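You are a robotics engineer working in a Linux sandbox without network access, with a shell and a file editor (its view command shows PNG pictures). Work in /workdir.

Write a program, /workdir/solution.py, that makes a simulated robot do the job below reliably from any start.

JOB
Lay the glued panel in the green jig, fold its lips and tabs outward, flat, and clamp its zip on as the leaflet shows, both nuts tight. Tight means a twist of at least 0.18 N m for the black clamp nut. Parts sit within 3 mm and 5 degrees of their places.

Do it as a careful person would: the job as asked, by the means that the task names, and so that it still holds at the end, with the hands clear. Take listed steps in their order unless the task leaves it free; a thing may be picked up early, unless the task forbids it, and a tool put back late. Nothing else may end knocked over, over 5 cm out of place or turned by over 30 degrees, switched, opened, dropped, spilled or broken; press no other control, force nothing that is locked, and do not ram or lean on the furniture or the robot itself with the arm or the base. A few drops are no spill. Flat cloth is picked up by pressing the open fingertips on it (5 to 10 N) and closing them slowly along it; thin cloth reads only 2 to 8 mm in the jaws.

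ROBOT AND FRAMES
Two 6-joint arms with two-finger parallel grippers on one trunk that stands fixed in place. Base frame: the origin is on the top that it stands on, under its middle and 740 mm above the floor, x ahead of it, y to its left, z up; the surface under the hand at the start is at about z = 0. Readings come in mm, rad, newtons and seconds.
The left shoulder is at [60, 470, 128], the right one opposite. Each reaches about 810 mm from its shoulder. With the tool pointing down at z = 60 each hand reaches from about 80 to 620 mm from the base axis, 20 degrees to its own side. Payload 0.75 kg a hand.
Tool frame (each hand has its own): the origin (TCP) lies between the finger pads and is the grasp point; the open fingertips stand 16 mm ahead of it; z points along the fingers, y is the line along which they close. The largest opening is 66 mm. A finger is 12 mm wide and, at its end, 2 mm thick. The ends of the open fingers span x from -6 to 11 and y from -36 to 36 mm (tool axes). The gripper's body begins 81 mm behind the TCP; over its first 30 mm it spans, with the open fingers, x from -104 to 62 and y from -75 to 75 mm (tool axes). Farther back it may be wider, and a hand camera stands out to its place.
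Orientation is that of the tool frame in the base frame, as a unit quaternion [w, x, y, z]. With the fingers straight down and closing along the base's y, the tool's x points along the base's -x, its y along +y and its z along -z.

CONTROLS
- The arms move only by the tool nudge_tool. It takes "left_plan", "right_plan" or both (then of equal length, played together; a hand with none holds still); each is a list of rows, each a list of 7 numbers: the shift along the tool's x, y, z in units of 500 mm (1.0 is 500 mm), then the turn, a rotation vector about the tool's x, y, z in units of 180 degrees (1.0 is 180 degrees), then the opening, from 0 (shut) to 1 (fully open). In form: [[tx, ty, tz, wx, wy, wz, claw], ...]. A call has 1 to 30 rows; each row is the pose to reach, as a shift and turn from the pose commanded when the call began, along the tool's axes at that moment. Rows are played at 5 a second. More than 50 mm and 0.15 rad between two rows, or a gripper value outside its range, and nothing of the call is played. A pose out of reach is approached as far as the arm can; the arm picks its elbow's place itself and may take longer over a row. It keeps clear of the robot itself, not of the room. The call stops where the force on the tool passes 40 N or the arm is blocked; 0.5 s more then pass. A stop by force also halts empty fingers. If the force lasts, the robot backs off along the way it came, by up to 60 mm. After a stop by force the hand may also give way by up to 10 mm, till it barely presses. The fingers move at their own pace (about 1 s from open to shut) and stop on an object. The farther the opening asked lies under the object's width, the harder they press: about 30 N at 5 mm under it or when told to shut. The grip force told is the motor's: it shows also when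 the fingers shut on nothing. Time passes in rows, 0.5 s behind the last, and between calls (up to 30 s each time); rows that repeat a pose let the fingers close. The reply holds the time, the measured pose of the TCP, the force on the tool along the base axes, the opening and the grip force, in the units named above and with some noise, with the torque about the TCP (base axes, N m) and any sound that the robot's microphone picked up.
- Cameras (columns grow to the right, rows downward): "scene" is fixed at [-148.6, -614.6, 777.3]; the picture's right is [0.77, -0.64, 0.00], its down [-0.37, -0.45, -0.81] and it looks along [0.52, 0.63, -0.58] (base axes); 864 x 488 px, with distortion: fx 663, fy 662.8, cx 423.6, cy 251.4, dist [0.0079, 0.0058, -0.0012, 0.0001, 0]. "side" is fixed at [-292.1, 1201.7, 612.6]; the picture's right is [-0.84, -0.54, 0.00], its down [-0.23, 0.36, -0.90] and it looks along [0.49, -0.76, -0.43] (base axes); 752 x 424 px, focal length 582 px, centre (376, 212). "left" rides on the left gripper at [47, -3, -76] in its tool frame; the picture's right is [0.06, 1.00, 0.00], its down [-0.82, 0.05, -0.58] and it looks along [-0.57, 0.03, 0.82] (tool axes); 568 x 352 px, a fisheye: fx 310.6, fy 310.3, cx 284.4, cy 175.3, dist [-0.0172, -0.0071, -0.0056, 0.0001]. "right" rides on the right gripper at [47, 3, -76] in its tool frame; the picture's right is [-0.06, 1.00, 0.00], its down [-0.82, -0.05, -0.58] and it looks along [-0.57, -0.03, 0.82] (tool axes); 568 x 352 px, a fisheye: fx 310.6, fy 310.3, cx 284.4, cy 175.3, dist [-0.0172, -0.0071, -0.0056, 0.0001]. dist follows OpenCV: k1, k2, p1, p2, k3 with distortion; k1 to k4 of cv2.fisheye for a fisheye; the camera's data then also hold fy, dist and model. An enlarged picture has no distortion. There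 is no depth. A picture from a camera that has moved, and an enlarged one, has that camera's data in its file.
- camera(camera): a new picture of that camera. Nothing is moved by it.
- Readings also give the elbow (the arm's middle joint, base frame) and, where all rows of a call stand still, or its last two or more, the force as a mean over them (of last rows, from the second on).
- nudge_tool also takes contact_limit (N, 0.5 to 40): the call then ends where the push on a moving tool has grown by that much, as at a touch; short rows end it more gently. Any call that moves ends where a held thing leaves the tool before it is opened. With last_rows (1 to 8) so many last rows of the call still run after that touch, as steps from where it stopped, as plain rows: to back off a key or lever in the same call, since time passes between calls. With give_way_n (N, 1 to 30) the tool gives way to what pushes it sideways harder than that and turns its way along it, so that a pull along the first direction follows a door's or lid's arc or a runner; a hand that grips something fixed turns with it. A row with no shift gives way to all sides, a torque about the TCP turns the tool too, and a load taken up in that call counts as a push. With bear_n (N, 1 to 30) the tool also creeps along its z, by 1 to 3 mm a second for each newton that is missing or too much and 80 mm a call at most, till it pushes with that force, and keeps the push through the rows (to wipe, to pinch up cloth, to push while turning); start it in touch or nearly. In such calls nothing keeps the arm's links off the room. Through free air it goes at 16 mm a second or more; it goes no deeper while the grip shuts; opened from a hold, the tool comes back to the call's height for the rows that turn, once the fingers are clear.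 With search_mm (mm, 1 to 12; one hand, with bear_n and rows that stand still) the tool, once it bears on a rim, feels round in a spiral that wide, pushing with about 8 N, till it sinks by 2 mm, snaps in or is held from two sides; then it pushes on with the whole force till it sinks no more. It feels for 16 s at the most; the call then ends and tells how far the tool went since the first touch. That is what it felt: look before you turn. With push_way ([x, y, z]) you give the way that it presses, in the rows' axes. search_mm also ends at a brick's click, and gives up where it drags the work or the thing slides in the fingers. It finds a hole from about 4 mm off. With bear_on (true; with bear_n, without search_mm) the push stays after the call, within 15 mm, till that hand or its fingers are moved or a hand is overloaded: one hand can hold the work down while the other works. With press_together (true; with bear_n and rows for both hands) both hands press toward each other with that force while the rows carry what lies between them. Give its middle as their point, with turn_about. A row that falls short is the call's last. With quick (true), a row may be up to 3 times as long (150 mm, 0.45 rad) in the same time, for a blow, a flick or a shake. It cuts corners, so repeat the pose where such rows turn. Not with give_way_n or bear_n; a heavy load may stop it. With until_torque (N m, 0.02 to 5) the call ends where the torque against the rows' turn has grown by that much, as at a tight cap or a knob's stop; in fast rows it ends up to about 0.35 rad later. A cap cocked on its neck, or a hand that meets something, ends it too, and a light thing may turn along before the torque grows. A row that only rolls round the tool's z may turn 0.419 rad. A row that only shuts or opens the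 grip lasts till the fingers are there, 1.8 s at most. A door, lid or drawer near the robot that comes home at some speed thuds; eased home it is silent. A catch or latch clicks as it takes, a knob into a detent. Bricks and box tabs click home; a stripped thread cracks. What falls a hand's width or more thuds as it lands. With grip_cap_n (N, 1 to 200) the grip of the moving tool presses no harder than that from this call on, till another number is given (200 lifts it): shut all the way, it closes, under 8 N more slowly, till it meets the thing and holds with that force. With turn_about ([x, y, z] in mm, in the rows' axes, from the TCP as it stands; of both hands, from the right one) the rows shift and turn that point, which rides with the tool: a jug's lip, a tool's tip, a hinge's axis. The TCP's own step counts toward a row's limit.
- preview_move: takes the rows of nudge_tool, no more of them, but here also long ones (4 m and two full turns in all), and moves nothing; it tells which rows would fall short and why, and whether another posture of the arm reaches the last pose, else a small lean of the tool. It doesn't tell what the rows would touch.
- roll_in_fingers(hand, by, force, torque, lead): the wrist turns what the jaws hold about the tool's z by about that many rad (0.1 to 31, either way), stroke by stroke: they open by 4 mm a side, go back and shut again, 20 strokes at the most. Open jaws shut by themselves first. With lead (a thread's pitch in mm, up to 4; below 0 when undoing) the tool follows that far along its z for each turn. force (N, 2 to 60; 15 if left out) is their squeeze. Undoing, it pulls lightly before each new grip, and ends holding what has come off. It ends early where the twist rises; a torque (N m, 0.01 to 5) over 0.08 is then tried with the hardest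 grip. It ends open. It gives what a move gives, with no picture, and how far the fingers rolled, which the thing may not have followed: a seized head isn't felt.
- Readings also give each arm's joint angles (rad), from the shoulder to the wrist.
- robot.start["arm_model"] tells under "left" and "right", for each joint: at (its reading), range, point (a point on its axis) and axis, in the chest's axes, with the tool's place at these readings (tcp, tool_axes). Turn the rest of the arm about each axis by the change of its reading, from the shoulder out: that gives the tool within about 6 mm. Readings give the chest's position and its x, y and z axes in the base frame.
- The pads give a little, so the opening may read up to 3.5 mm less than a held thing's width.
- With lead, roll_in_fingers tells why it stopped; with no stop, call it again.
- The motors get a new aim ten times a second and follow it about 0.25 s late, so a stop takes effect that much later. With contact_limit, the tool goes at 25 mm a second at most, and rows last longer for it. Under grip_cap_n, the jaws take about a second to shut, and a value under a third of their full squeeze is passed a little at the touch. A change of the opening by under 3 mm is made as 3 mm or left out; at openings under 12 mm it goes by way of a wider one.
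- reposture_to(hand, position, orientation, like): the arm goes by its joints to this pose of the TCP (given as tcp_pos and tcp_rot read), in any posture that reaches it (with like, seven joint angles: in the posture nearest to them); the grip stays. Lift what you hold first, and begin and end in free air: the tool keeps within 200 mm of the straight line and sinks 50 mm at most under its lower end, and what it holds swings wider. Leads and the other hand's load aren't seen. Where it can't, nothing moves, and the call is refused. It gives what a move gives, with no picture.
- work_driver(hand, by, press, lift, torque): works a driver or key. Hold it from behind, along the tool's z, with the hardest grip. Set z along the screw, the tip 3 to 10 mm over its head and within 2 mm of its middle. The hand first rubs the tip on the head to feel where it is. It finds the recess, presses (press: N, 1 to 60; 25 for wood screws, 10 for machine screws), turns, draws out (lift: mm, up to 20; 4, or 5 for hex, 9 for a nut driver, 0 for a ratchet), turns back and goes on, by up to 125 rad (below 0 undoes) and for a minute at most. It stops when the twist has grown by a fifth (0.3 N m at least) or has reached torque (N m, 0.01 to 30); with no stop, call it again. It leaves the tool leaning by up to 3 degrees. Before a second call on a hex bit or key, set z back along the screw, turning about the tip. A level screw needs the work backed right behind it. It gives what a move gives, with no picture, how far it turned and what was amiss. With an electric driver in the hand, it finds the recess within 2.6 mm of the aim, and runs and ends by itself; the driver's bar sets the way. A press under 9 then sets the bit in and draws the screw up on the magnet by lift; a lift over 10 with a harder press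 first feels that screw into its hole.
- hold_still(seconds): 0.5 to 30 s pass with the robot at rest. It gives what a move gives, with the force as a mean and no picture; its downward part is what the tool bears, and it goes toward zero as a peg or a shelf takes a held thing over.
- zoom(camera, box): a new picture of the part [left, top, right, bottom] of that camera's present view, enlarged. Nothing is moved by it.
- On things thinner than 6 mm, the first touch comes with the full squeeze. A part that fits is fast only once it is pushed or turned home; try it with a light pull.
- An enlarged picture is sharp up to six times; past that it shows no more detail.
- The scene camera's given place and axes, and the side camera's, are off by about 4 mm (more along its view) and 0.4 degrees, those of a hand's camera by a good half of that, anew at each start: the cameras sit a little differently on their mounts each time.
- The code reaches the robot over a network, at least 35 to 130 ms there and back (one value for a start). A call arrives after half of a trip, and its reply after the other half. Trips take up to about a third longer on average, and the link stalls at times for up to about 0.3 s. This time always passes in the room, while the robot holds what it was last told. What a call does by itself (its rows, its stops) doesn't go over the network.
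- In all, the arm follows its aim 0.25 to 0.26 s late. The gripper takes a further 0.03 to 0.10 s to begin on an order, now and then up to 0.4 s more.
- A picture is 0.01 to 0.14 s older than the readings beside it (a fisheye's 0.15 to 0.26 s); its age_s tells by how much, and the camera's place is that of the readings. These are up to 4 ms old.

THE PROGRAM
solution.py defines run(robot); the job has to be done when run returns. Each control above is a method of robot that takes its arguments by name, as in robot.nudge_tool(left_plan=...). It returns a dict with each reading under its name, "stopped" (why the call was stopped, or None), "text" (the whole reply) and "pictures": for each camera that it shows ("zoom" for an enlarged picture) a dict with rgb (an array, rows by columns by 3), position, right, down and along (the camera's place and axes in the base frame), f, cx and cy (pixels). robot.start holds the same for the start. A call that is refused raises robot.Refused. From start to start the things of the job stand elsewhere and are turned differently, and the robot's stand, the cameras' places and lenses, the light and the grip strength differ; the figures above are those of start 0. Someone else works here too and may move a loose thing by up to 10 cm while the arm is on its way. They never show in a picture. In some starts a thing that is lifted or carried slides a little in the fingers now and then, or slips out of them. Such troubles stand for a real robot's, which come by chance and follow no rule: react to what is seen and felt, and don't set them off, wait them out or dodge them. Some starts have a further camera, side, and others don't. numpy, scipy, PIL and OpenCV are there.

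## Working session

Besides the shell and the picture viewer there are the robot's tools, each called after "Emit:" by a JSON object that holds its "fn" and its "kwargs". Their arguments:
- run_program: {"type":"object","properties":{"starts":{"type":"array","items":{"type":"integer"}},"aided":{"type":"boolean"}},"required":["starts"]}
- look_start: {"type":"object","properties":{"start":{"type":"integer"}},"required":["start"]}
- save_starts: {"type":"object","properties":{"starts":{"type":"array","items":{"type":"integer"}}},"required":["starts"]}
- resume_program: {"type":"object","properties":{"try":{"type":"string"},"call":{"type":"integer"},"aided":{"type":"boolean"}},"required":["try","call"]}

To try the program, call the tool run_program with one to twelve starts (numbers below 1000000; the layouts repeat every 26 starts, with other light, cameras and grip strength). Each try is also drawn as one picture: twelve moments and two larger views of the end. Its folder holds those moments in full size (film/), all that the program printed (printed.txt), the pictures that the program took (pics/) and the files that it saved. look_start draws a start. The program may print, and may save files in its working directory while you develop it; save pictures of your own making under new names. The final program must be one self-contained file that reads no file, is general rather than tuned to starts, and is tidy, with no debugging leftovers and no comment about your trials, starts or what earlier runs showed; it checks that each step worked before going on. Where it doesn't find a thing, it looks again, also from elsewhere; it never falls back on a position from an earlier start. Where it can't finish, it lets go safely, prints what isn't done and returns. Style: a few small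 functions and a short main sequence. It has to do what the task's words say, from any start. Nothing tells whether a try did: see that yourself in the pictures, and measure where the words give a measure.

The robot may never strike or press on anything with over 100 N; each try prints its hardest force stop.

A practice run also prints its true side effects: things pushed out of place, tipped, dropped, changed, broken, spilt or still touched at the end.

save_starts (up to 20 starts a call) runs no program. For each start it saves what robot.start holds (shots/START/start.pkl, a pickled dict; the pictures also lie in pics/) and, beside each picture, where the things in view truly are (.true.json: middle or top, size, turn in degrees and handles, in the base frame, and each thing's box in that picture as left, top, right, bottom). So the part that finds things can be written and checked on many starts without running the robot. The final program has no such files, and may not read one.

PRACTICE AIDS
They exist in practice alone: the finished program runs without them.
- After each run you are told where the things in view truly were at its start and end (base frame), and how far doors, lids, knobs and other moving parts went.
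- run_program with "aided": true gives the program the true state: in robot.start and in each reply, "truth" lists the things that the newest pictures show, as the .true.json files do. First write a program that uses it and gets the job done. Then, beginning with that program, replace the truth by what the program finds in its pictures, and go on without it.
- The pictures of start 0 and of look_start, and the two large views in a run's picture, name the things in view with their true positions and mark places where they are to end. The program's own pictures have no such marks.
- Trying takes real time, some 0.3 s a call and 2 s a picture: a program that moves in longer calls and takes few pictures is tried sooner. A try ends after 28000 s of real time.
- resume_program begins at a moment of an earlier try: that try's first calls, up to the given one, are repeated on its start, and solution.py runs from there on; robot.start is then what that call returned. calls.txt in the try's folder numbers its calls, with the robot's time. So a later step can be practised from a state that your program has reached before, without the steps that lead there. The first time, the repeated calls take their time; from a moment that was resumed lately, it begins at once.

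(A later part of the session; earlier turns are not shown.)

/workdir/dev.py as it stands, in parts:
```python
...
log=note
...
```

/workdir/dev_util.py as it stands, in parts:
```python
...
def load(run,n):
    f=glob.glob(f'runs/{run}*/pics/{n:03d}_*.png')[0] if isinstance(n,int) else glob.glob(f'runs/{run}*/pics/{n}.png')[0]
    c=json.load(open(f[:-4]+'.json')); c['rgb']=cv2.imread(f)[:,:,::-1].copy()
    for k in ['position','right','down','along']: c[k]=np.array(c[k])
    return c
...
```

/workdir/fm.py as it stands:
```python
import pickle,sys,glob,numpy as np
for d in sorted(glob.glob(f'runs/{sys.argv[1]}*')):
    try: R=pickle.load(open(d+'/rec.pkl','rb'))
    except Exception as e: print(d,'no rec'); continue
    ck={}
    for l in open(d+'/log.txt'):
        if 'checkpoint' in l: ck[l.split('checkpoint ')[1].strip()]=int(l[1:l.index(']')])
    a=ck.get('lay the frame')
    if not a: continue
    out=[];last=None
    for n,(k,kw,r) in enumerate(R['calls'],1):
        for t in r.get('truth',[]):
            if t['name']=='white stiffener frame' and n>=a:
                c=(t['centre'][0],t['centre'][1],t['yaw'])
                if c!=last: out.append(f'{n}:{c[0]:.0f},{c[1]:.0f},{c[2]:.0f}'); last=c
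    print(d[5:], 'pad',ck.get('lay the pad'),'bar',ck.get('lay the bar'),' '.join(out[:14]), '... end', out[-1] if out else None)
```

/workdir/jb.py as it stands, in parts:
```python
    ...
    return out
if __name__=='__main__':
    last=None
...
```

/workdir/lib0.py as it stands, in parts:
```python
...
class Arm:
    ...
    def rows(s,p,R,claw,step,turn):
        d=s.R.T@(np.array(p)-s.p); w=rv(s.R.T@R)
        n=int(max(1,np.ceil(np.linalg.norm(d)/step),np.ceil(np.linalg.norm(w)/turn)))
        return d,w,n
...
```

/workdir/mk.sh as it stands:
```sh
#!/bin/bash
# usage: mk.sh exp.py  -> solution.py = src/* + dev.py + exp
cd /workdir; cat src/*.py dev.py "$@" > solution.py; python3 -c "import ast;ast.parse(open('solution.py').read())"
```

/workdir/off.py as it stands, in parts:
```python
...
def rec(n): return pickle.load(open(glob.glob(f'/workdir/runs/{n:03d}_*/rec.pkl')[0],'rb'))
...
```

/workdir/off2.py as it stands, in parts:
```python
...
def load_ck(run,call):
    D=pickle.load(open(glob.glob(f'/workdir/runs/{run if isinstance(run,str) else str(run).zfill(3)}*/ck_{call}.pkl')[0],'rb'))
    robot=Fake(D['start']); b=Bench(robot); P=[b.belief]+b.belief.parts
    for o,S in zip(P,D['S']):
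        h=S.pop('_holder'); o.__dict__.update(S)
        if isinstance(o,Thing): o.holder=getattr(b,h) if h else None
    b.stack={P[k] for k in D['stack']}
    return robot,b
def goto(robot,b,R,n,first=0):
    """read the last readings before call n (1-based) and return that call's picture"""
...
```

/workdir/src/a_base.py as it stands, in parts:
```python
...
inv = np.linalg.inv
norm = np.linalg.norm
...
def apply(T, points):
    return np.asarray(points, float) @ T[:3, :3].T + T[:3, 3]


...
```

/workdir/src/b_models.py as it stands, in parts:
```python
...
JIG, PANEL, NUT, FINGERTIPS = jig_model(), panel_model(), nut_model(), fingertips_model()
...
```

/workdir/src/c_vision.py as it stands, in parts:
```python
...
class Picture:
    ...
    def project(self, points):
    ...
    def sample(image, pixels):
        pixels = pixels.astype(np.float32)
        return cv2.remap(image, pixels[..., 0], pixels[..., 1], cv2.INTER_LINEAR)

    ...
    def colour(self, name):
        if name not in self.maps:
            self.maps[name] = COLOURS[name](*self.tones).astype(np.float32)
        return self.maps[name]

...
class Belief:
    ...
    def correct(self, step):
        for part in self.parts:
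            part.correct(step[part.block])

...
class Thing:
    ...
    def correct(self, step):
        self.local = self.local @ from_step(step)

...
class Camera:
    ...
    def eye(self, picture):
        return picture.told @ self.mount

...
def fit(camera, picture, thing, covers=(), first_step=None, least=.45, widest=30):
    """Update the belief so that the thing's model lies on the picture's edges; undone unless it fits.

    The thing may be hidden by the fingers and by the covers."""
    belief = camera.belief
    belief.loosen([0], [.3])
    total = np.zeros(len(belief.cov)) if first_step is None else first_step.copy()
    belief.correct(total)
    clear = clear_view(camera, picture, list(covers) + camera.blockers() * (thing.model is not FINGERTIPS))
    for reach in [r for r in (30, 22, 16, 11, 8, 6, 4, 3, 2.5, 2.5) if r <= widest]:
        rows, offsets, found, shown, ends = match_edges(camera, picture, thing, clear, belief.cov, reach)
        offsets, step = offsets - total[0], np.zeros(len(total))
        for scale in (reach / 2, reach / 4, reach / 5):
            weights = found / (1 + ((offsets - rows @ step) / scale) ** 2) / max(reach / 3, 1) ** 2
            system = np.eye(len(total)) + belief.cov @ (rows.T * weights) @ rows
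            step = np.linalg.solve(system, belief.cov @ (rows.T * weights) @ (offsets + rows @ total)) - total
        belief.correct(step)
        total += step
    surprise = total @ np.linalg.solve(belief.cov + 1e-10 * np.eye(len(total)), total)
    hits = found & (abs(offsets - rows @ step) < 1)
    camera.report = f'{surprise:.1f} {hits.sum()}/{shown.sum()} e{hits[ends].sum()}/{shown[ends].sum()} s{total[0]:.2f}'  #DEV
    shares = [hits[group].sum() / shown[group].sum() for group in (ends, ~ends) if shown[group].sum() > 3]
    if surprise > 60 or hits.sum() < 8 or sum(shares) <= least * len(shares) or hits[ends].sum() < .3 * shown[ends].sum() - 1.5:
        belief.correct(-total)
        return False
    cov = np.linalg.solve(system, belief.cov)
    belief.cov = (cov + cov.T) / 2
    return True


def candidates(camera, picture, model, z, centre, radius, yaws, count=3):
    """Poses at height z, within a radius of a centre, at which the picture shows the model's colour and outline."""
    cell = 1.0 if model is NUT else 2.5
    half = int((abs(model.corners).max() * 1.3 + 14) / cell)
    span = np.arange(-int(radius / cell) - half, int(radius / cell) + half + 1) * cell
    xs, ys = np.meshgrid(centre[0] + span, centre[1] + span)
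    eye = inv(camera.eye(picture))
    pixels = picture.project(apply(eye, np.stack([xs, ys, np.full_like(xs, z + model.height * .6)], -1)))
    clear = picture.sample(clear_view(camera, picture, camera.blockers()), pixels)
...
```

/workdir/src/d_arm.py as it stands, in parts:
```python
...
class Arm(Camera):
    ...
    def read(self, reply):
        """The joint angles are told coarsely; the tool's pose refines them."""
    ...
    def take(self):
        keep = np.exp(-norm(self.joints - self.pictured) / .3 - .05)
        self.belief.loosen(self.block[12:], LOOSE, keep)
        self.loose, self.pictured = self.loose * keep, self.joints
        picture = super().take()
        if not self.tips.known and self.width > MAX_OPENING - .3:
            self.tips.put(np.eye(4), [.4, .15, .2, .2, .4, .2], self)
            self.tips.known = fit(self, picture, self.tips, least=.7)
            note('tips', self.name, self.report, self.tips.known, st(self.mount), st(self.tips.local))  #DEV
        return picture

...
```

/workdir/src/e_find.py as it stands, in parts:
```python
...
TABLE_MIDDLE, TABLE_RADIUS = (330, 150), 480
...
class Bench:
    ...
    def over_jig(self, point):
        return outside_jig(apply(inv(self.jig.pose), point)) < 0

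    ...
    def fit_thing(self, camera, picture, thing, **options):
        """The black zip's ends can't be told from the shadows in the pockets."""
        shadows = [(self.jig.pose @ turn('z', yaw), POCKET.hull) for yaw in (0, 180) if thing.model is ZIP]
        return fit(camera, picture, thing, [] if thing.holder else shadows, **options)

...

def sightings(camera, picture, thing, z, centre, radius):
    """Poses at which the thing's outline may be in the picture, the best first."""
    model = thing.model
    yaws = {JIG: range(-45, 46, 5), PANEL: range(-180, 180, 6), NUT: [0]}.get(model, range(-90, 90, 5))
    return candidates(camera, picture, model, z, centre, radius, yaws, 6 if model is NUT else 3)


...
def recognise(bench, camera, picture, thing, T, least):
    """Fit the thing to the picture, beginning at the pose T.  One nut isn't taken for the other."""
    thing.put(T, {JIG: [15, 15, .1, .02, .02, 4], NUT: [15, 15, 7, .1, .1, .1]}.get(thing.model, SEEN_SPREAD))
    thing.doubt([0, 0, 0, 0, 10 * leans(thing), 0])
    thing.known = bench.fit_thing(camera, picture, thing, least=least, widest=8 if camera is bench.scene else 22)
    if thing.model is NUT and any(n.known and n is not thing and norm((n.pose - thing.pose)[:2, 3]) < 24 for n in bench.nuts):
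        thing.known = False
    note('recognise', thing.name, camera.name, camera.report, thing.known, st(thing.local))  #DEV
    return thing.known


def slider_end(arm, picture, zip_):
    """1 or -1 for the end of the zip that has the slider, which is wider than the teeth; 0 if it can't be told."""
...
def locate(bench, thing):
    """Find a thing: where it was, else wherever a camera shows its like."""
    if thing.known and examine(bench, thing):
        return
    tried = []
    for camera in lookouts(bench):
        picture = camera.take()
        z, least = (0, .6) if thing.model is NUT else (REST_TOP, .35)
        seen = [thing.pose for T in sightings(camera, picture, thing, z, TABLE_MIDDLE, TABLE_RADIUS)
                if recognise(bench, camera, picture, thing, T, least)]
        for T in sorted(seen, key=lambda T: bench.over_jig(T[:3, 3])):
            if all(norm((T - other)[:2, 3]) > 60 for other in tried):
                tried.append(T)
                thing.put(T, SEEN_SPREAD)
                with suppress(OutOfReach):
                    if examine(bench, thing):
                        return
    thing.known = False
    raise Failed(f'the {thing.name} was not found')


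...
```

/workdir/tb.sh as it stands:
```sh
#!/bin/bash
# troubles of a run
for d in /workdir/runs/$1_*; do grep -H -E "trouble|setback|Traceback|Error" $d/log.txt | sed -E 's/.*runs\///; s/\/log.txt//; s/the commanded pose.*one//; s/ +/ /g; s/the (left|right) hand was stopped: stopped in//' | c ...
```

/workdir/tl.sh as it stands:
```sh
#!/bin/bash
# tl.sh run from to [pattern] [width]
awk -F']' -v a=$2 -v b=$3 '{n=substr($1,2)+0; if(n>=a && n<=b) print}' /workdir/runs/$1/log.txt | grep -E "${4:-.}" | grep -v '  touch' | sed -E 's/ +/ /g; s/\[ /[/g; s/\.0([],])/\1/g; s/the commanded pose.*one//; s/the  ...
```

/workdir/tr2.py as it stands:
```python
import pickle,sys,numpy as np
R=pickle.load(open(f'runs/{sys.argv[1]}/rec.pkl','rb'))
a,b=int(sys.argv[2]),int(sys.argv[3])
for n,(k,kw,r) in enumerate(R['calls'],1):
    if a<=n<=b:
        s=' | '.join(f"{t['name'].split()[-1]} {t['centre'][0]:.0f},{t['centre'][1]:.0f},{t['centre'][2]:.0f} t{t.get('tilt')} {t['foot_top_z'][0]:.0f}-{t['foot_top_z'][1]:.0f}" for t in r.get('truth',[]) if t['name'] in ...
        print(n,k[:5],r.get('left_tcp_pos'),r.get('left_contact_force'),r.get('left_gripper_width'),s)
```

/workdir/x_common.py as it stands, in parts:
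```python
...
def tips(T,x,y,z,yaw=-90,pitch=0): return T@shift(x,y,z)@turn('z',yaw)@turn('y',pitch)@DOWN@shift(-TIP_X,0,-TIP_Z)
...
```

```bash
cd /workdir; ./tb.sh 068; python3 fm.py 068 | cut -c1-170; grep -h -E "too low|\] tips [0-9]" runs/068_*/log.txt | awk '{printf "%s%.1f ", ($2=="too"?"LOW":""), $NF} END{print ""}'; grep -h twists runs/068_*/log.txt | awk '{print $(NF-2),$(NF-1),$NF}' | tr '\n' ';'
```

```text
068_start130:[83] setback the lips and tabs don't all lie flat
068_start134:[41] trouble  row 4 (left hand): the held thing left the tool; 14.3 TRUE [232.0, 416.0, 15.0] y-99.0 t0 [14.0, 15.0]
068_start134:[58] trouble  row 4 (left hand): the held thing left the tool; 10.1 TRUE [234.0, 417.0, 15.0] y-98.0 t0 [14.0, 15.0]
068_start141:[147] trouble  row 6 (right hand): the held thing left the tool; 14.4 TRUE [366.0, -164.0, 15.0] y-1.0 t0 [14.0, 16.0]
068_start130 pad 232 bar 276 195:336,164,-90 ... end 195:336,164,-90
068_start131 pad 209 bar 251 178:335,115,90 ... end 178:335,115,90
068_start132 pad 206 bar 289 166:335,114,-90 ... end 166:335,114,-90
068_start133 pad 219 bar 262 179:336,115,-90 210:335,115,-90 211:336,114,-90 212:336,113,-90 ... end 212:336,113,-90
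068_start134 pad 275 bar 318 239:335,114,-90 ... end 239:335,114,-90
068_start135 pad 236 bar 286 165:334,114,90 ... end 165:334,114,90
068_start136 pad 202 bar 247 166:334,115,90 ... end 166:334,115,90
068_start137 pad 207 bar 252 173:335,114,-90 246:334,114,-90 247:335,114,-90 ... end 247:335,114,-90
068_start139 pad 195 bar 242 158:337,114,-90 ... end 158:337,114,-90
068_start140 pad 205 bar 261 162:285,165,-90 195:286,165,-90 197:285,165,-90 ... end 197:285,165,-90
068_start141 pad 219 bar 261 187:334,115,-90 ... end 187:334,115,-90
068_start142 pad 240 bar 276 204:336,114,-90 ... end 204:336,114,-90
19.5 21.2 23.1 LOW26.3 28.8 29.6 1.6 2.0 19.9 21.6 22.8 LOW25.6 27.0 31.0 1.6 20.4 21.5 23.4 LOW26.4 27.2 31.7 1.6 1.7 19.5 21.3 23.2 26.7 28.3 0.6 0.7 20.4 22.3 23.0 22.6 LOW25.3 LOW26.2 26.6 30.9 0.9 0.5 20.1 22.1 22.6 LOW25.5 LOW25.7 LOW26.2 26.7 1.1 29.4 29.9 1.6 1.5 19.8 21.5 23.0 27.5 29.5 2.7 1.6 20.3 22.0 22.6 28.0 31.2 2.3 1.7 19.8 21.2 23.7 27.6 29.8 2.0 1.9 20.0 21.5 23.6 LOW25.3 LOW25.8 LOW26.2 26.8 29.7 2.7 1.0 19.9 21.3 21.1 0.1 30.4 30.0 2.2 2.0 19.2 21.2 22.2 22.9 LOW24.7 LOW26.3 26.7 31.0 2.8 2.5 
0.38, 0.39, 0.41];0.35, 0.38, 0.43];0.4, 0.42, 0.45];0.31, 0.38, 0.47];0.33, 0.42, 0.45];0.37, 0.39, 0.42];0.39, 0.38, 0.47];0.36, 0.39, 0.41];0.37, 0.4, 0.46];0.37, 0.4, 0.4];0.36, 0.42, 0.39];0.35, 0.38, 0.46];0.42, 0.33, 0.48];0.38, 0.39, 0.42];0.39, 0.44, 0.44];0.35, 0.4, 0.4];0.39, 0.37, 0.4];0.35, 0.44, 0.46];0.34, 0.44, 0.41];0.38, 0.39, 0.42];0.43, 0.43, 0.48];0.35, 0.39, 0.43];0.38, 0.38, 0.42];0.39, 0.4, 0.4];
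```

```bash
cd /workdir && ./tl.sh 068_start130 55 115 'fold|setback|seated' 170; echo; ./tl.sh 068_start134 26 75 'grasp|down|grip|lifted|trouble|in hand' 200; echo; ./tl.sh 068_start141 128 165 'grasp|down|grip|lifted|trouble|in hand' 200; echo; grep -h -E "seated\? frame" runs/068_start1{35,36,41,42}/log.txt | sed -E 's/ +/ /g'; ./tl.sh 068_start132 206 289 'grasp|trouble|miss|seated|over stud|lowered' 200
```

```text
[63] seated? panel [-0.44 0.5 0.29 -0.13 -0.34 0.2 ] TRUE [305, 165, 21] y-90.0 t0 [20, 21]
[67] fold [-0.37 -2.27 1.55] [-13.2 9.4 9. ] [68, 60.4, 68, -0]
[70] fold [0.26 -0.04 1.68] [3.5 -2. 14.1] [68, -0, 68, -0]
[73] fold [-0.2 -0.24 1.23] [1.4 -2.7 14.5] [-0, -0, 68, -0]
[78] fold [-2.6 2.73 -0.13] [-12.4 24. 9.7] [-0, -0, 0.1, -0]
[81] folded -1 2.7 51/72 e33/51 s-0.25 [[-1.17 -1.28 -1.35]] [-0, -0, -0, -0]
[83] folded 1 5.0 44/66 e22/43 s0.41 [[-1.39 -0.98 -0.06]] [-0, -0, -0, -0]
[83] setback the lips and tabs don't all lie flat
[91] seated? panel [-0.16 -0.9 0.39 -0.12 -0.29 -0.68] TRUE [305, 164, 21] y-91.0 t0 [20, 21]
[94] fold [0.51 -2.16 1.12] [-10.9 10.1 7.3] [-0, -0, -0, -0]
[97] fold [-0.37 0.18 1.41] [5.2 -2. 16.6] [-0, -0, -0, -0]
[100] fold [-0.31 -0.81 0.92] [1.3 -4.6 16.3] [-0, -0, -0, -0]
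[106] fold [1.21 2.78 1.75] [-5.9 11.6 4.1] [-0, -0, -0, -0]
[109] folded -1 0.2 66/73 e43/50 s0.04 [[-1.38 -1.31 -1.4 ]] [-0, -0, -0, -0]
[111] folded 1 0.4 65/67 e41/43 s-0.07 [[-1.34 -1.05 -1.41]] [-0, -0, -0, -0]
[111] checkpoint lay the panel and fold its flaps

[29] grasp panel left 0 -90 0 30
[31] pregrasp 0.4 63/64 e14/14 s0.05 [232.16 414.76 14.05 0.01 -0.01 -8.41]
[38] down [-0.91 -1.48 0.46 0.71 -0.13 0.29] [2.4 -0.4 -0.6] tips -6.477791299612113
[39] grip 33.6 4.6 TRUE [231, 416, 15] y-99.0 t0 [14, 16]
[40] lifted 33.6 TRUE [230, 416, 31] y-99.0 t3 [27, 36]
[41] trouble  row 4 (left hand): the held thing left the tool;  14.3 TRUE [232, 416, 15] y-99.0 t0 [14, 15]
[47] grasp panel left 0 -90 0 30
[49] pregrasp 0.5 64/65 e15/15 s0.07 [231.67 414.86 14.07 0. -0.01 -8.83]
[55] down [0.41 -0.56 -0.26 -0.1 0.15 0.03] [3.1 0.1 -1.9] tips -5.7398514853726965
[56] grip 33.3 6.5 TRUE [231, 416, 15] y-99.0 t0 [14, 16]
[57] lifted 33.3 TRUE [231, 417, 34] y-99.0 t1 [33, 36]
[58] trouble  row 4 (left hand): the held thing left the tool;  10.1 TRUE [234, 417, 15] y-98.0 t0 [14, 15]
[64] grasp panel left 0 -90 0 30
[66] pregrasp 0.2 63/64 e15/15 s0.03 [233.79 415.62 14.04 0.01 -0.01 -7.91]
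[75] down [0.58 -0.13 0.32 -0.02 0.24 -0.1 ] [2.9 0. 1. ] tips -6.319901577579985

[134] grasp frame right -45 -90 10 30
[136] pregrasp 1.0 100/100 e16/16 s-0.17 [365.48 -164.25 14.01 0. 0.01 -91.55]
[145] down [0.37 0.67 0.49 -0.02 -0.08 -0.51] [-0.7 -1.3 -1.2] tips -5.42197262981359
[146] grip 33.6 6.2 TRUE [367, -164, 15] y-1.0 t0 [14, 16]
[147] trouble  row 6 (right hand): the held thing left the tool;  14.4 TRUE [366, -164, 15] y-1.0 t0 [14, 16]
[151] grasp frame right 45 90 10 30
[153] pregrasp 1.8 105/105 e16/16 s-0.09 [363.34 -164.04 14.02 0.02 -0. -91.26]
[160] down [-1.51 1.6 -1.71 -0.07 -0. -0.05] [-8.4 -5.8 -1.6] tips -3.5767417267722372
[161] grip 33.6 8.7 TRUE [365, -162, 15] y0.0 t0 [14, 16]
[162] lifted 33.6 TRUE [366, -161, 33] y0.0 t0 [32, 34]
[164] in hand True 2.1 78/80 e16/16 s-0.13 [50.76 -0.65 21.01 -121.29 122.82 -10.35] in jig [1.08 0.65 44.17 0.7 -0.28 -178.68] TRUE [336, 115, 45] y-89.0 t0 [44, 46]

[165] seated? frame [-0.96 -0.69 -0.78 0.06 2.83 0.16] TRUE [334.0, 114.0, 24.0] y90.0 t0 [24.0, 25.0]
[166] seated? frame [-1.44 -0.51 -0.8 0.01 2.66 0.15] TRUE [334.0, 115.0, 24.0] y90.0 t0 [24.0, 25.0]
[187] seated? frame [ 0.89 0.46 -0.7 0.08 -3.29 -0.26] TRUE [334.0, 115.0, 24.0] y-90.0 t0 [24.0, 25.0]
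[166] seated? frame [ 1.47 -0.12 1.71 1.29 2.85 -0.22] TRUE [337.0, 115.0, 27.0] y-90.0 t1 [24.0, 30.0]
[204] seated? frame [ 0.16 -0.91 -0.63 -0.12 3.74 0.05] TRUE [336.0, 114.0, 24.0] y-90.0 t0 [24.0, 25.0]
[206] seated? pad [-0.24 -0.05 -0.22 -0.05 0.38 0.06] TRUE [335, 114, 28] y-90.0 t0 [25, 31]
[237] grasp bar left 0 -90 0 30
[239] pregrasp 0.6 115/118 e20/20 s-0.05 [495.19 122.54 13.95 0. -0.02 0.96]
[267] over stud [0.62 -2.05 52.98 -0.9 -0.44 0.16] [0.4 -0.3 -2. ] TRUE [336, 113, 58] y-90.0 t0 [54, 62]
[267] miss [0.54 -1.79 8.66]
[278] over stud [0.63 0.39 43.91 0.17 0.08 -0.04] [1.1 -1.2 -2.7] TRUE [336, 115, 49] y-90.0 t1 [43, 54]
[278] miss [0.64 0.35 -0.51]
[283] lowered [0.16 0.16 31.41 -0.02 -0.02 -0.32] [-2.2 3.8 -3.3] TRUE [335, 114, 36] y-90.0 t0 [32, 41]
[289] seated? bar [-0.25 -0.49 -0.75 0.07 -1.02 -0.09] TRUE [335, 115, 36] y-90.0 t0 [32, 40]
```

```bash
cd /workdir && ./tl.sh 068_start132 206 240 'recognise|grasp' 150 | head -50; python3 tr2.py 068_start132 205 238 | grep -o "^[0-9]* \|bar [^|]*" | paste - - | awk '!s[$3 $4 $5]++' | head
```

```text
[208] recognise bar scene 6.2 84/196 e12/40 s-0.46 True [522.34 -244.64 14.81 3.1 3.06 3.11]
[208] recognise bar scene 19.3 55/196 e4/40 s-0.93 False [587.6 -242.31 13.52 -0.08 -0.01 0.06]
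[208] recognise bar scene 55.3 113/196 e9/40 s-1.57 False [370.69 127.73 12.91 -0.08 0.02 0. ]
[210] recognise bar right 0.5 29/196 e3/40 s-0.08 False [522.37 -244.63 14.83 0. 0. 3.19]
[210] recognise bar right 3.7 31/196 e2/40 s-0.11 False [521.11 -244.57 14.11 -0.67 34.93 3.1 ]
[210] recognise bar right 0.9 28/196 e3/40 s0.02 False [522.64 -244.53 15.34 1.08 -34.98 3.14]
[210] recognise bar right 5.4 40/196 e9/40 s0.03 False [521.96 -244.38 14.5 -1.61 59.98 2.65]
[210] recognise bar right 4.2 28/196 e2/40 s-0.13 False [524.27 -244.31 13.82 1.26 -59.89 2.77]
[210] recognise bar right 0.5 29/196 e3/40 s-0.08 False [522.37 -244.63 14.83 0. 0. 3.19]
[213] recognise bar left 0.1 67/195 e12/40 s-0.01 False [297.45 162.49 14.03 0. -0.01 -0. ]
[213] recognise bar left 4.2 95/196 e14/40 s-0.29 True [636.34 283.31 10.29 -2.56 3.28 -84.48]
[213] recognise bar left 9.5 76/195 e14/40 s-0.04 True [302. 138.42 2.66 6.73 -0.4 3.53]
[215] recognise bar left 4.1 17/196 e9/40 s-0.07 False [636.71 283.32 10.27 0.03 0.04 -84.54]
[215] recognise bar left 0.9 45/196 e1/40 s-0.03 False [568.92 278.19 10.64 -0.01 -0.01 -65. ]
[215] recognise bar left 1.6 48/151 e1/20 s0.04 False [606.21 296.06 9.69 0. -0.01 -64.99]
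[215] recognise bar left 0.6 46/196 e3/40 s-0.06 False [541.37 265.8 10.36 -0.01 -0.02 -65. ]
[215] recognise bar left 5.2 26/196 e16/40 s0.06 False [636.96 281.02 10.85 25.91 28.31 -81.87]
[215] recognise bar left 1.9 20/196 e8/40 s0.12 False [636.22 283.39 9.98 -26.11 -28.24 -81.66]
[215] recognise bar left 4.4 20/196 e9/40 s0.03 False [638.63 279.34 12.27 44.51 47.82 -76.32]
[215] recognise bar left 6.2 15/196 e4/40 s-0.07 False [637.68 282.6 10.14 -43.96 -48.44 -76.05]
[215] recognise bar left 2.2 47/187 e1/32 s-0.06 False [568.49 278.84 8.95 19.81 31.13 -62.91]
[215] recognise bar left 0.6 55/183 e1/30 s-0.02 False [568.74 278.48 10.43 -19.83 -31.12 -62.8 ]
[215] recognise bar left 9.6 28/192 e8/38 s-0.12 False [568.26 278.79 8.62 34.59 52.76 -59.71]
[215] recognise bar left 0.8 53/183 e1/30 s0.03 False [568.98 277.68 10.37 -33.86 -53.34 -58.94]
[215] recognise bar left 4.1 17/196 e9/40 s-0.07 False [636.71 283.32 10.27 0.03 0.04 -84.54]
[215] recognise bar left 0.9 45/196 e1/40 s-0.03 False [568.92 278.19 10.64 -0.01 -0.01 -65. ]
[215] recognise bar left 1.6 46/151 e1/20 s0.02 False [606.22 296.04 9.71 0. -0.01 -64.99]
[215] recognise bar left 0.6 46/196 e3/40 s-0.06 False [541.37 265.8 10.36 -0.01 -0.02 -65. ]
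[217] recognise bar left 0.8 64/196 e5/40 s-0.03 False [302.01 138.48 2.65 0. 0.04 3.5 ]
[217] recognise bar left 8.4 75/196 e14/40 s-0.08 False [301.97 146.41 2.72 -0. -0.01 0. ]
[217] recognise bar left 39.8 46/112 e2/5 s-0.94 False [361.25 93.92 3.79 -0.08 0.01 0.19]
[217] recognise bar left 4.7 73/196 e15/40 s-0.03 False [302.21 78.02 2.55 -0.01 0.01 0.01]
[217] recognise bar left 10.5 89/196 e7/40 s-0.03 False [304.98 139.19 3.88 -1.56 35.05 4.06]
[217] recognise bar left 3.5 68/196 e7/40 s-0.06 False [303.16 138.58 3.1 1.33 -34.99 3.39]
[217] recognise bar left 1.9 89/196 e7/40 s0.03 False [302.1 138.99 3.07 -1.99 60.03 3.27]
[217] recognise bar left 7.8 67/196 e8/40 s-0.19 False [304.48 138.4 -0.97 1.12 -59.88 1.85]
[217] recognise bar left 10.0 87/196 e7/40 s-0.03 False [306.56 146.08 3.63 -0.73 34.98 0.82]
[217] recognise bar left 8.5 69/196 e12/40 s-0.02 False [302.87 145.95 2.42 -0.27 -34.99 -0.26]
[217] recognise bar left 2.0 87/196 e7/40 s0.04 False [301.73 146.13 2.63 -0.18 59.96 0.16]
[217] recognise bar left 9.5 68/196 e8/40 s-0.18 False [302.33 145.76 -2.09 0.08 -60.03 -0.35]
[217] recognise bar left 0.8 64/196 e5/40 s-0.03 False [302.01 138.48 2.65 0. 0.04 3.5 ]
[217] recognise bar left 8.4 75/196 e14/40 s-0.08 False [301.97 146.41 2.72 -0. -0.01 0. ]
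[217] recognise bar left 39.8 47/112 e3/5 s-0.94 False [361.24 93.95 3.79 -0.09 0.01 0.2 ]
[217] recognise bar left 4.7 73/196 e15/40 s-0.03 False [302.21 78.03 2.55 -0.01 0.01 0.01]
[219] recognise bar left 82.0 130/194 e13/40 s-1.64 False [359.18 73.13 15.77 -0.16 -0.05 0.3 ]
[219] recognise bar left 82.4 120/196 e9/40 s-1.75 False [355.87 162.65 15.82 -0.24 0.04 0.32]
[219] recognise bar left 7.5 60/196 e4/40 s-0.66 False [625.03 -190.32 13.94 0. -0.03 49.99]
[221] recognise bar left 6.0 77/196 e16/40 s-0.09 True [299.65 78.93 7.49 6.19 0.12 2.36]
[221] recognise bar left 10.0 69/160 e10/40 s-0.16 False [353.14 68.23 12.92 0.17 -0.01 -5.09]
[221] recognise bar left 0.2 68/158 e12/20 s-0.01 True [296.67 161.16 13.52 0.1 -0.49 1.29]
205 	bar 502,115,18 t0 14-22
```

```bash
cd /workdir && ./tl.sh 068_start132 221 240 'recognise.*True|grasp' 150 | head; cat > cm.py <<'E'
# colour map view: cm.py run ck call colour
import sys; from off2 import *
run,ck,n,col=sys.argv[1],int(sys.argv[2]),[int(k) for k in sys.argv[3].split(',')],sys.argv[4]
R=pickle.load(open(f'runs/{run}/rec.pkl','rb')); rows=[]
for k in n:
    robot,b=load_ck(run,ck); cam,pic=goto(robot,b,R,k)
    im=np.clip(pic.rgb[:,:,::-1],0,255).astype(np.uint8); m=cv2.cvtColor((pic.colour(col)*255).astype(np.uint8),cv2.COLOR_GRAY2BGR)
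    r=np.hstack([im,m]); rows.append(cv2.resize(r,(1400,int(r.shape[0]*1400/r.shape[1]))))
    T=inv(cam.eye(pic)); 
    if len(sys.argv)>5:
        P=np.array(eval(sys.argv[5]),float); px=pic.project(apply(T,P))[None]
        print(k,cam.name,'table',cam.table,[pic.sample(t,px)[0] for t in pic.tones])
cv2.imwrite('v/m.png',np.vstack(rows))
E
python3 cm.py 068_start132 206 208,213,219 metal '[(502,115,22),(502,200,22),(502,30,22),(290,115,21),(560,115,0)]'
```

```text
[221] recognise bar left 6.0 77/196 e16/40 s-0.09 True [299.65 78.93 7.49 6.19 0.12 2.36]
[221] recognise bar left 0.2 68/158 e12/20 s-0.01 True [296.67 161.16 13.52 0.1 -0.49 1.29]
[226] recognise bar left 0.2 86/196 e12/40 s0.01 True [508.16 561.52 13.46 -0.27 0.01 -88.75]
[226] recognise bar left 4.2 86/196 e12/40 s0.02 True [510.13 563.42 11.85 0.13 -0.55 -89.43]
[226] recognise bar left 2.4 86/196 e12/40 s-0.01 True [506.6 559.6 15.19 -0.61 0.57 -88.07]
[230] recognise bar left 1.7 44/109 e6/20 s-0.24 True [617.48 290.39 10.71 -0.22 0.72 -79.01]
[233] recognise bar left 44.3 93/127 e5/11 s-1.58 True [355.47 113.26 -9.79 1.82 0.92 1.22]
[235] recognise bar left 0.2 141/141 e20/20 s0.07 True [492.18 124.78 13.87 0.4 -0.29 1.12]
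[235] recognise bar left 3.4 142/142 e20/20 s0.04 True [491.69 126.03 14.78 0.77 -0.09 1.31]
[237] recognise bar left 0.2 190/196 e37/40 s0.07 True [494.84 123.12 13.11 0.25 -0.6 1.14]
208 scene table [190.81 170.8  141.58] [array([-0.29, -0.28, -0.3 , -0.03, -0.07], dtype=float32), array([-0.04, -0.05, -0.04, -0.1 , -0.02], dtype=float32), array([0.1 , 0.08, 0.09, 0.15, 0.08], dtype=float32)]
213 left table [129.66 127.88 110.58] [array([-0.01, -0.02, -1.69,  0.24,  0.13], dtype=float32), array([-0.04, -0.04,  0.01, -0.09, -0.02], dtype=float32), array([0.11, 0.11, 0.14, 0.17, 0.09], dtype=float32)]
219 left table [129.66 127.88 110.58] [array([-0.1 , -0.08, -0.13,  0.15,  0.08], dtype=float32), array([-0.05, -0.04, -0.05, -0.09, -0.02], dtype=float32), array([0.12, 0.1 , 0.11, 0.17, 0.09], dtype=float32)]
```

View /workdir/v/m.png

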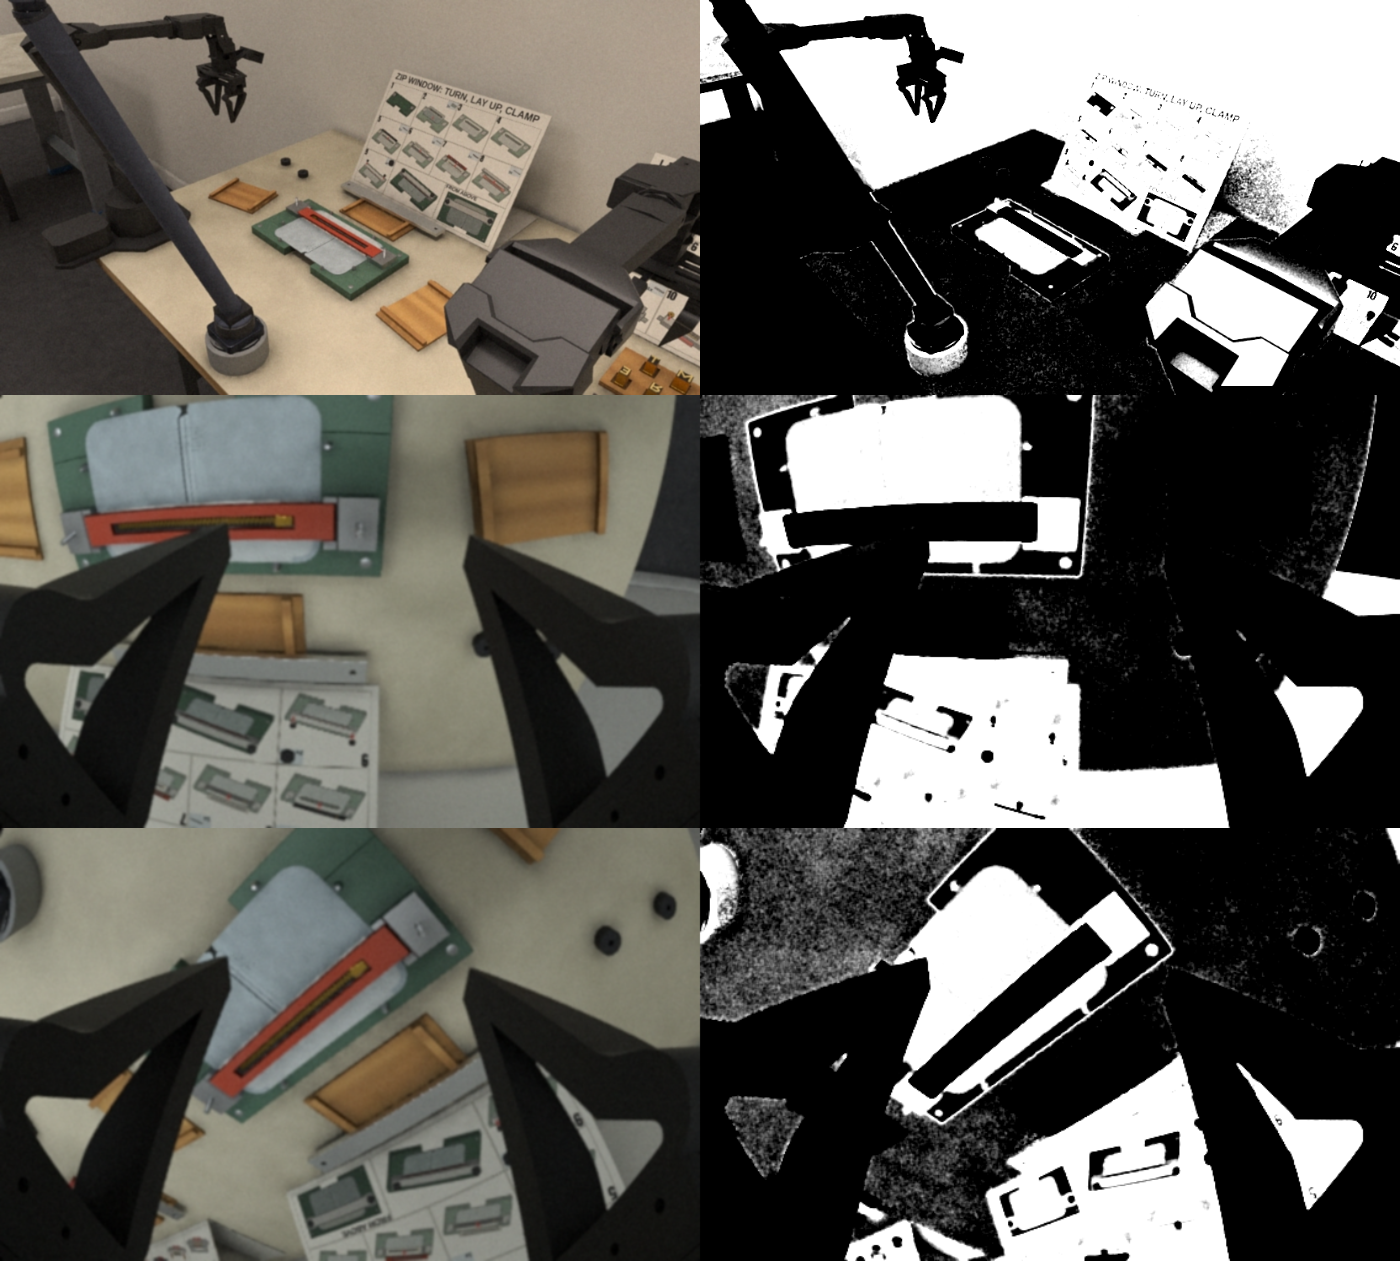

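```bash
cd /workdir && cat off.py | head -40; cat > rk.py <<'E'
# rank of the true pose among scene candidates
import sys; from off2 import *
import off; off.note=lambda*a:None
import re
def cases(pat):
    for d in sorted(glob.glob(f'runs/{pat}*')):
        ck=[int(l[1:l.index(']')]) for l in open(d+'/log.txt') if 'checkpoint' in l]
        first={}
        for l in open(d+'/log.txt'):
            m=re.match(r'\[(\d+)\] recognise (\w+) scene',l)
            if m and m[2]!='jig': first.setdefault(m[2],int(m[1]))
        yield d[5:],ck,first
if __name__=='__main__':
  for pat in sys.argv[2:]:
    for run,ck,first in cases(pat):
        R=pickle.load(open(f'runs/{run}/rec.pkl','rb')); out=[]
        for name in sys.argv[1].split(','):
            if name not in first: continue
            n=first[name]; robot,b=load_ck(run,max(c for c in ck if c<n)); cam,pic=goto(robot,b,R,n)
            th=getattr(b,name); tn=dict(panel='glued purse panel',zip='black zip',frame='white stiffener frame',pad='red press pad',bar='press bar')[name]
            tr=[t for t in R['calls'][n-1][2]['truth'] if t['name']==tn]
            if not tr: out.append(f'{name} unseen'); continue
            c=np.array(tr[0]['centre'][:2])
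            Ts=candidates(cam,pic,th.model,14,TABLE_MIDDLE,TABLE_RADIUS,range(-180,180,6) if name=='panel' else range(-90,90,5),30)
            k=[i for i,T in enumerate(Ts) if norm(T[:2,3]-c)<30]
            out.append(f"{name} rank {k[0] if k else None} {cam.scores[k[0]] if k else ''} top {cam.scores[0] if Ts else ''}")
        print(run,' | '.join(out))
E
time python3 rk.py bar,frame 068 067
```

```text
# offline helper: load src
import glob,pickle,os
for f in sorted(glob.glob('/workdir/src/*.py')): exec(compile(open(f).read(),f,'exec'))
np.set_printoptions(precision=2, suppress=True, linewidth=190)
def st(T):
    s=to_step(T); return np.r_[s[:3],np.degrees(s[3:])]
def rec(n): return pickle.load(open(glob.glob(f'/workdir/runs/{n:03d}_*/rec.pkl')[0],'rb'))
class Fake:
    def __init__(s,start): s.start=start
from dev_util import montage
def overlay(camera,picture,things,sc=2):
    im=cv2.resize(np.clip(picture.rgb[:,:,::-1],0,255).astype(np.uint8),None,fx=sc,fy=sc,interpolation=cv2.INTER_CUBIC)
    for t in things:
        T=inv(camera.eye(picture))@t.pose
        for o in t.model.outlines:
            P=apply(T,o.seen_from(inv(T)[:3,3]))
            for u,v in (picture.project(P[P[:,2]>5])+.5)*sc-.5:
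                if abs(u)<5000 and abs(v)<5000: cv2.circle(im,(int(u*16),int(v*16)),16,(255,0,255),-1,cv2.LINE_AA,4)
    return im
def tpose(t): return shift(t['centre'][0],t['centre'][1],t['foot_top_z'][0])@turn('z',t['yaw']+90)
def replay(robot,cam,reply):
    robot.camera=lambda camera: reply

    return cam.take()
def rectify(cam,pic,T,hx,hy,sc=4,z=0):
    xs,ys=np.meshgrid(np.arange(-hx,hx,1/sc),np.arange(-hy,hy,1/sc),indexing='ij')
    px=pic.project(apply(inv(cam.eye(pic))@T,np.stack([xs,ys,np.full_like(xs,z)],-1)))
    return np.clip(pic.sample(pic.rgb,px),0,255).astype(np.uint8)[:,:,::-1].copy()
068_start130 bar rank 0 0.77 top 0.77 | frame rank 0 0.75 top 0.75
068_start131 bar rank 0 0.55 top 0.55 | frame rank 0 0.78 top 0.78
068_start132 bar rank 5 0.41 top 0.45 | frame rank 0 0.5 top 0.5
068_start133 bar rank 0 0.8 top 0.8 | frame rank None  top 0.32
068_start134 bar rank 0 0.81 top 0.81 | frame rank 0 0.8 top 0.8
068_start135 bar rank 0 0.8 top 0.8 | frame rank 0 0.77 top 0.77
068_start136 bar rank 0 0.85 top 0.85 | frame rank 0 0.81 top 0.81
068_start137 bar rank 0 0.72 top 0.72 | frame rank None  top 0.34
068_start139 bar rank 0 0.78 top 0.78 | frame rank 0 0.82 top 0.82
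068_start140 bar rank 0 0.88 top 0.88 | frame rank 0 0.8 top 0.8
068_start141 bar rank 0 0.64 top 0.64 | frame rank 0 0.78 top 0.78
068_start142 bar rank 0 0.79 top 0.79 | frame rank 0 0.78 top 0.78
067_start138 bar rank 0 0.84 top 0.84 | frame rank 0 0.75 top 0.75
067_start41 bar rank 0 0.73 top 0.73 | frame rank 0 0.76 top 0.76
067_start65 bar rank 0 0.8 top 0.8 | frame rank 0 0.8 top 0.8
067_start66 bar rank 0 0.79 top 0.79 | frame rank 0 0.79 top 0.79
067_start67 bar rank 0 0.73 top 0.73 | frame rank 0 0.78 top 0.78
067_start68 bar rank 0 0.75 top 0.75 | frame rank 0 0.78 top 0.78
067_start69 bar rank 0 0.62 top 0.62 | frame rank 0 0.66 top 0.66
067_start70 bar rank 0 0.66 top 0.66 | frame rank 0 0.72 top 0.72
real	0m17.242s
user	0m16.766s
sys	0m0.708s
```

```bash
cd /workdir && python3 - <<'E'
def sub(p,*pairs):
    s=open(p).read()
    for a,b in pairs:
        assert s.count(a)==1,(p,a,s.count(a))
        s=s.replace(a,b)
    open(p,'w').write(s)
sub('src/c_vision.py',
 ('''    """Update the belief so that the thing's model lies on the picture's edges; undone unless it fits.

    The thing may be hidden by the fingers and by the covers."""''',
  '''    """Update the belief so that the thing's model lies on the picture's edges, which fingers and covers may hide.

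    Returns the share of its edges that were found; if it doesn't fit, that is 0 and the belief stays."""'''),
 ('''        belief.correct(-total)
        return False
''','''        belief.correct(-total)
        return 0.0
'''),
 ('''    belief.cov = (cov + cov.T) / 2
    return True
''','''    belief.cov = (cov + cov.T) / 2
    return sum(shares) / len(shares)
'''),
 ("radius, yaws, count=3):","radius, yaws, count):"))
sub('src/d_arm.py',("self.tips.known = fit(self, picture, self.tips, least=.7)","self.tips.known = fit(self, picture, self.tips, least=.7) > 0"))
sub('src/e_find.py',
 ("def sightings(camera, picture, thing, z, centre, radius):","def sightings(camera, picture, thing, z, centre, radius, count=4):"),
 ("yaws, 6 if model is NUT else 3)","yaws, count)"),
 ('''    """Fit the thing to the picture, beginning at the pose T.  One nut isn't taken for the other."""''',
  '''    """How well the thing fits the picture, beginning at the pose T.  One nut isn't taken for the other."""'''),
 ('''    thing.known = bench.fit_thing(camera, picture, thing, least=least, widest=8 if camera is bench.scene else 22)
    if thing.model is NUT and any(n.known and n is not thing and norm((n.pose - thing.pose)[:2, 3]) < 24 for n in bench.nuts):
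        thing.known = False
''','''    share = bench.fit_thing(camera, picture, thing, least=least, widest=8 if camera is bench.scene else 22)
    others = [nut for nut in bench.nuts if nut.known and nut is not thing and thing.model is NUT]
    thing.known = share > 0 and all(norm((nut.pose - thing.pose)[:2, 3]) > 24 for nut in others)
'''),
 ("    return thing.known\n\n\ndef slider_end","    return share * thing.known\n\n\ndef slider_end"),
 ('''        seen = [thing.pose for T in sightings(camera, picture, thing, z, TABLE_MIDDLE, TABLE_RADIUS)
                if recognise(bench, camera, picture, thing, T, least)]
        for T in sorted(seen, key=lambda T: bench.over_jig(T[:3, 3])):
''','''        fits = [(recognise(bench, camera, picture, thing, T, least), thing.pose)
                for T in sightings(camera, picture, thing, z, TABLE_MIDDLE, TABLE_RADIUS, 8)]
        best = [T for share, T in sorted(fits, key=lambda entry: -entry[0])[:3] if share]
        for T in sorted(best, key=lambda T: bench.over_jig(T[:3, 3])):
'''))
E
grep -n "fit_jig\|fit_thing\| fit(" src/*.py | grep -v "^src/c_vision.py:.*def " | cut -c1-170
cat > rk2.py <<'E'
# order in which locate would examine scene candidates
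import sys; from rk import *
off.note=lambda*a:None
for pat in sys.argv[2:]:
    for run,ck,first in cases(pat):
        R=pickle.load(open(f'runs/{run}/rec.pkl','rb')); out=[]
        for name in sys.argv[1].split(','):
            if name not in first: continue
            n=first[name]; robot,b=load_ck(run,max(c for c in ck if c<n)); cam,pic=goto(robot,b,R,n)
            th=b.nuts[1] if name=='nut' else getattr(b,name); tn=dict(panel='glued purse panel',zip='black zip',frame='white stiffener frame',pad='red press pad',bar='press bar',nut='black clamp nut')[name]
            cs=[np.array(t['centre'][:2]) for t in R['calls'][n-1][2]['truth'] if t['name']==tn]
            z,least=(0,.6) if name=='nut' else (14,.35)
            fits=[(recognise(b,cam,pic,th,T,least),th.pose) for T in sightings(cam,pic,th,z,TABLE_MIDDLE,TABLE_RADIUS,8)]
            out.append(name+' '+','.join(f"{s:.2f}{'*' if any(norm(T[:2,3]-c)<30 for c in cs) else ''}" for s,T in sorted(fits,key=lambda e:-e[0]) if s))
        print(run[9:],' | '.join(out))
E
time python3 rk2.py panel,zip,frame,pad,bar,nut 068 067
```

```text
src/d_arm.py:84:            self.tips.known = fit(self, picture, self.tips, least=.7) > 0
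src/e_find.py:31:    def fit_jig(self, arm, picture, thing=None, **options):
src/e_find.py:33:        seen = fit(arm, picture, self.jig, covers, **options)
src/e_find.py:37:    def fit_thing(self, camera, picture, thing, **options):
src/e_find.py:40:        return fit(camera, picture, thing, [] if thing.holder else shadows, **options)
src/e_find.py:95:    share = bench.fit_thing(camera, picture, thing, least=least, widest=8 if camera is bench.scene else 22)
src/e_find.py:124:        bench.fit_jig(arm, picture, thing, widest=11)
src/e_find.py:152:    bench.fit_jig(arm, picture, thing, widest=11)
src/e_find.py:153:    seen = bench.fit_thing(arm, picture, thing, widest=16)
src/e_find.py:190:        good += any(bench.fit_jig(arm, picture, first_step=step) for step in steps)
src/f_job.py:86:    seen = bench.fit_thing(arm, picture, thing, widest=22)
src/f_job.py:115:    bench.fit_jig(arm, picture, thing, widest=8)
src/f_job.py:116:    seen = bench.fit_thing(arm, picture, thing, widest=22)
src/f_job.py:269:    bench.fit_jig(arm, picture, bench.panel, widest=8)
src/f_job.py:270:    bench.fit_thing(arm, picture, bench.panel, widest=8)
src/g_nuts.py:30:        bench.fit_jig(arm, picture, widest=11)
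130 panel 0.55* | zip 0.97*,0.96*,0.50 | frame 1.00* | pad 0.96* | bar 0.99* | nut 1.00*,0.75*,0.62
131 panel 0.94*,0.94*,0.93*,0.47,0.47,0.47 | zip 1.00*,0.49 | frame 1.00*,0.39 | pad 0.91*,0.89* | bar 0.91*,0.39 | nut 1.00*,1.00*
132 panel 0.94*,0.94*,0.94*,0.50,0.50,0.37 | zip 0.88*,0.72,0.45 | frame 0.55*,0.42,0.37*,0.36 | pad 0.91*,0.91*,0.54,0.53 | bar 0.60*,0.38 | nut 1.00*,1.00*
133 panel 0.95*,0.93*,0.92*,0.50,0.49,0.49 | zip 0.56 | frame  | pad 0.96*,0.95* | bar 0.90*,0.89*,0.70* | nut 1.00*,1.00*
134 panel 0.93*,0.93*,0.93*,0.47,0.47,0.47 | zip 0.83* | frame 1.00*,0.37* | pad 0.96*,0.96* | bar 0.79*,0.70* | nut 1.00*,1.00*
135 panel 0.82*,0.82*,0.81*,0.48,0.48,0.47 | zip 1.00* | frame 1.00*,0.38* | pad 0.94*,0.94* | bar 0.90*,0.69* | nut 1.00*,1.00*
136 panel 0.99*,0.98*,0.98*,0.45,0.45,0.45 | zip 1.00* | frame 1.00* | pad 0.98* | bar 0.93* | nut 1.00*,1.00*
137 panel 0.96*,0.96*,0.96*,0.53,0.52,0.52 | zip 0.93* | frame 0.51,0.38 | pad 0.94*,0.94*,0.80* | bar 0.78*,0.70* | nut 1.00*,1.00*
139 panel 0.99*,0.99*,0.99*,0.48,0.48,0.47 | zip 0.85* | frame 1.00*,0.38 | pad 0.94*,0.94* | bar 0.80* | nut 1.00*,1.00*
140 panel 0.93*,0.92*,0.92*,0.48,0.48,0.48 | zip 0.98*,0.52 | frame 1.00*,0.39* | pad 0.92* | bar 1.00* | nut 1.00*,1.00*
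141 panel 0.94*,0.94*,0.92*,0.46 | zip 0.93* | frame 1.00*,0.35 | pad 0.82* | bar 0.91* | nut 1.00*,1.00*
142 panel 0.91*,0.91*,0.91*,0.48,0.47 | zip 0.98*,0.35 | frame 1.00*,0.42 | pad 0.87* | bar 0.93*,0.72* | nut 1.00*,1.00*
138 panel 0.97*,0.96*,0.96*,0.46,0.45,0.45 | zip 0.92* | frame 1.00*,0.39* | pad 0.94*,0.94* | bar 0.79*,0.69* | nut 1.00*,1.00*
41 panel 0.92*,0.92*,0.89*,0.48,0.47,0.47 | zip 0.97*,0.43 | frame 1.00*,0.41 | pad 0.95*,0.93* | bar 0.99*,0.74* | nut 1.00*,1.00*
65 panel 0.94*,0.93*,0.93*,0.49,0.49,0.49 | zip 0.85* | frame 1.00*,0.41* | pad 0.95*,0.95* | bar 0.87*,0.78*,0.74* | nut 1.00*,1.00*
66 panel 0.94*,0.93*,0.93*,0.47,0.47,0.47 | zip 0.98*,0.55 | frame 1.00*,0.39 | pad 0.97* | bar 1.00* | nut 1.00*,1.00*
67 panel 0.91*,0.91*,0.89*,0.45,0.45,0.45 | zip 1.00* | frame 1.00*,0.40 | pad 0.91* | bar 0.96* | nut 1.00*,1.00*
68 panel 0.99*,0.99*,0.99*,0.48,0.48,0.48 | zip 0.99*,0.48 | frame 1.00* | pad 0.96* | bar 1.00* | nut 1.00*,1.00*
69 panel 0.97*,0.97*,0.96*,0.49,0.48,0.48 | zip 0.90*,0.68,0.45 | frame 0.95*,0.44,0.39 | pad 0.91*,0.91* | bar 0.79*,0.79*,0.68*,0.43,0.37 | nut 1.00*,1.00*
70 panel 0.91*,0.91*,0.91*,0.50,0.49 | zip 0.76* | frame 1.00*,0.39 | pad 0.92*,0.92* | bar 0.79* | nut 1.00*,1.00*
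real	1m0.685s
user	1m25.601s
sys	0m2.148s
```

```bash
cd /workdir; rm -rf bak/src_068; cp -r src bak/src_068; ./mk.sh e3.py
```

```text
(no output)
```

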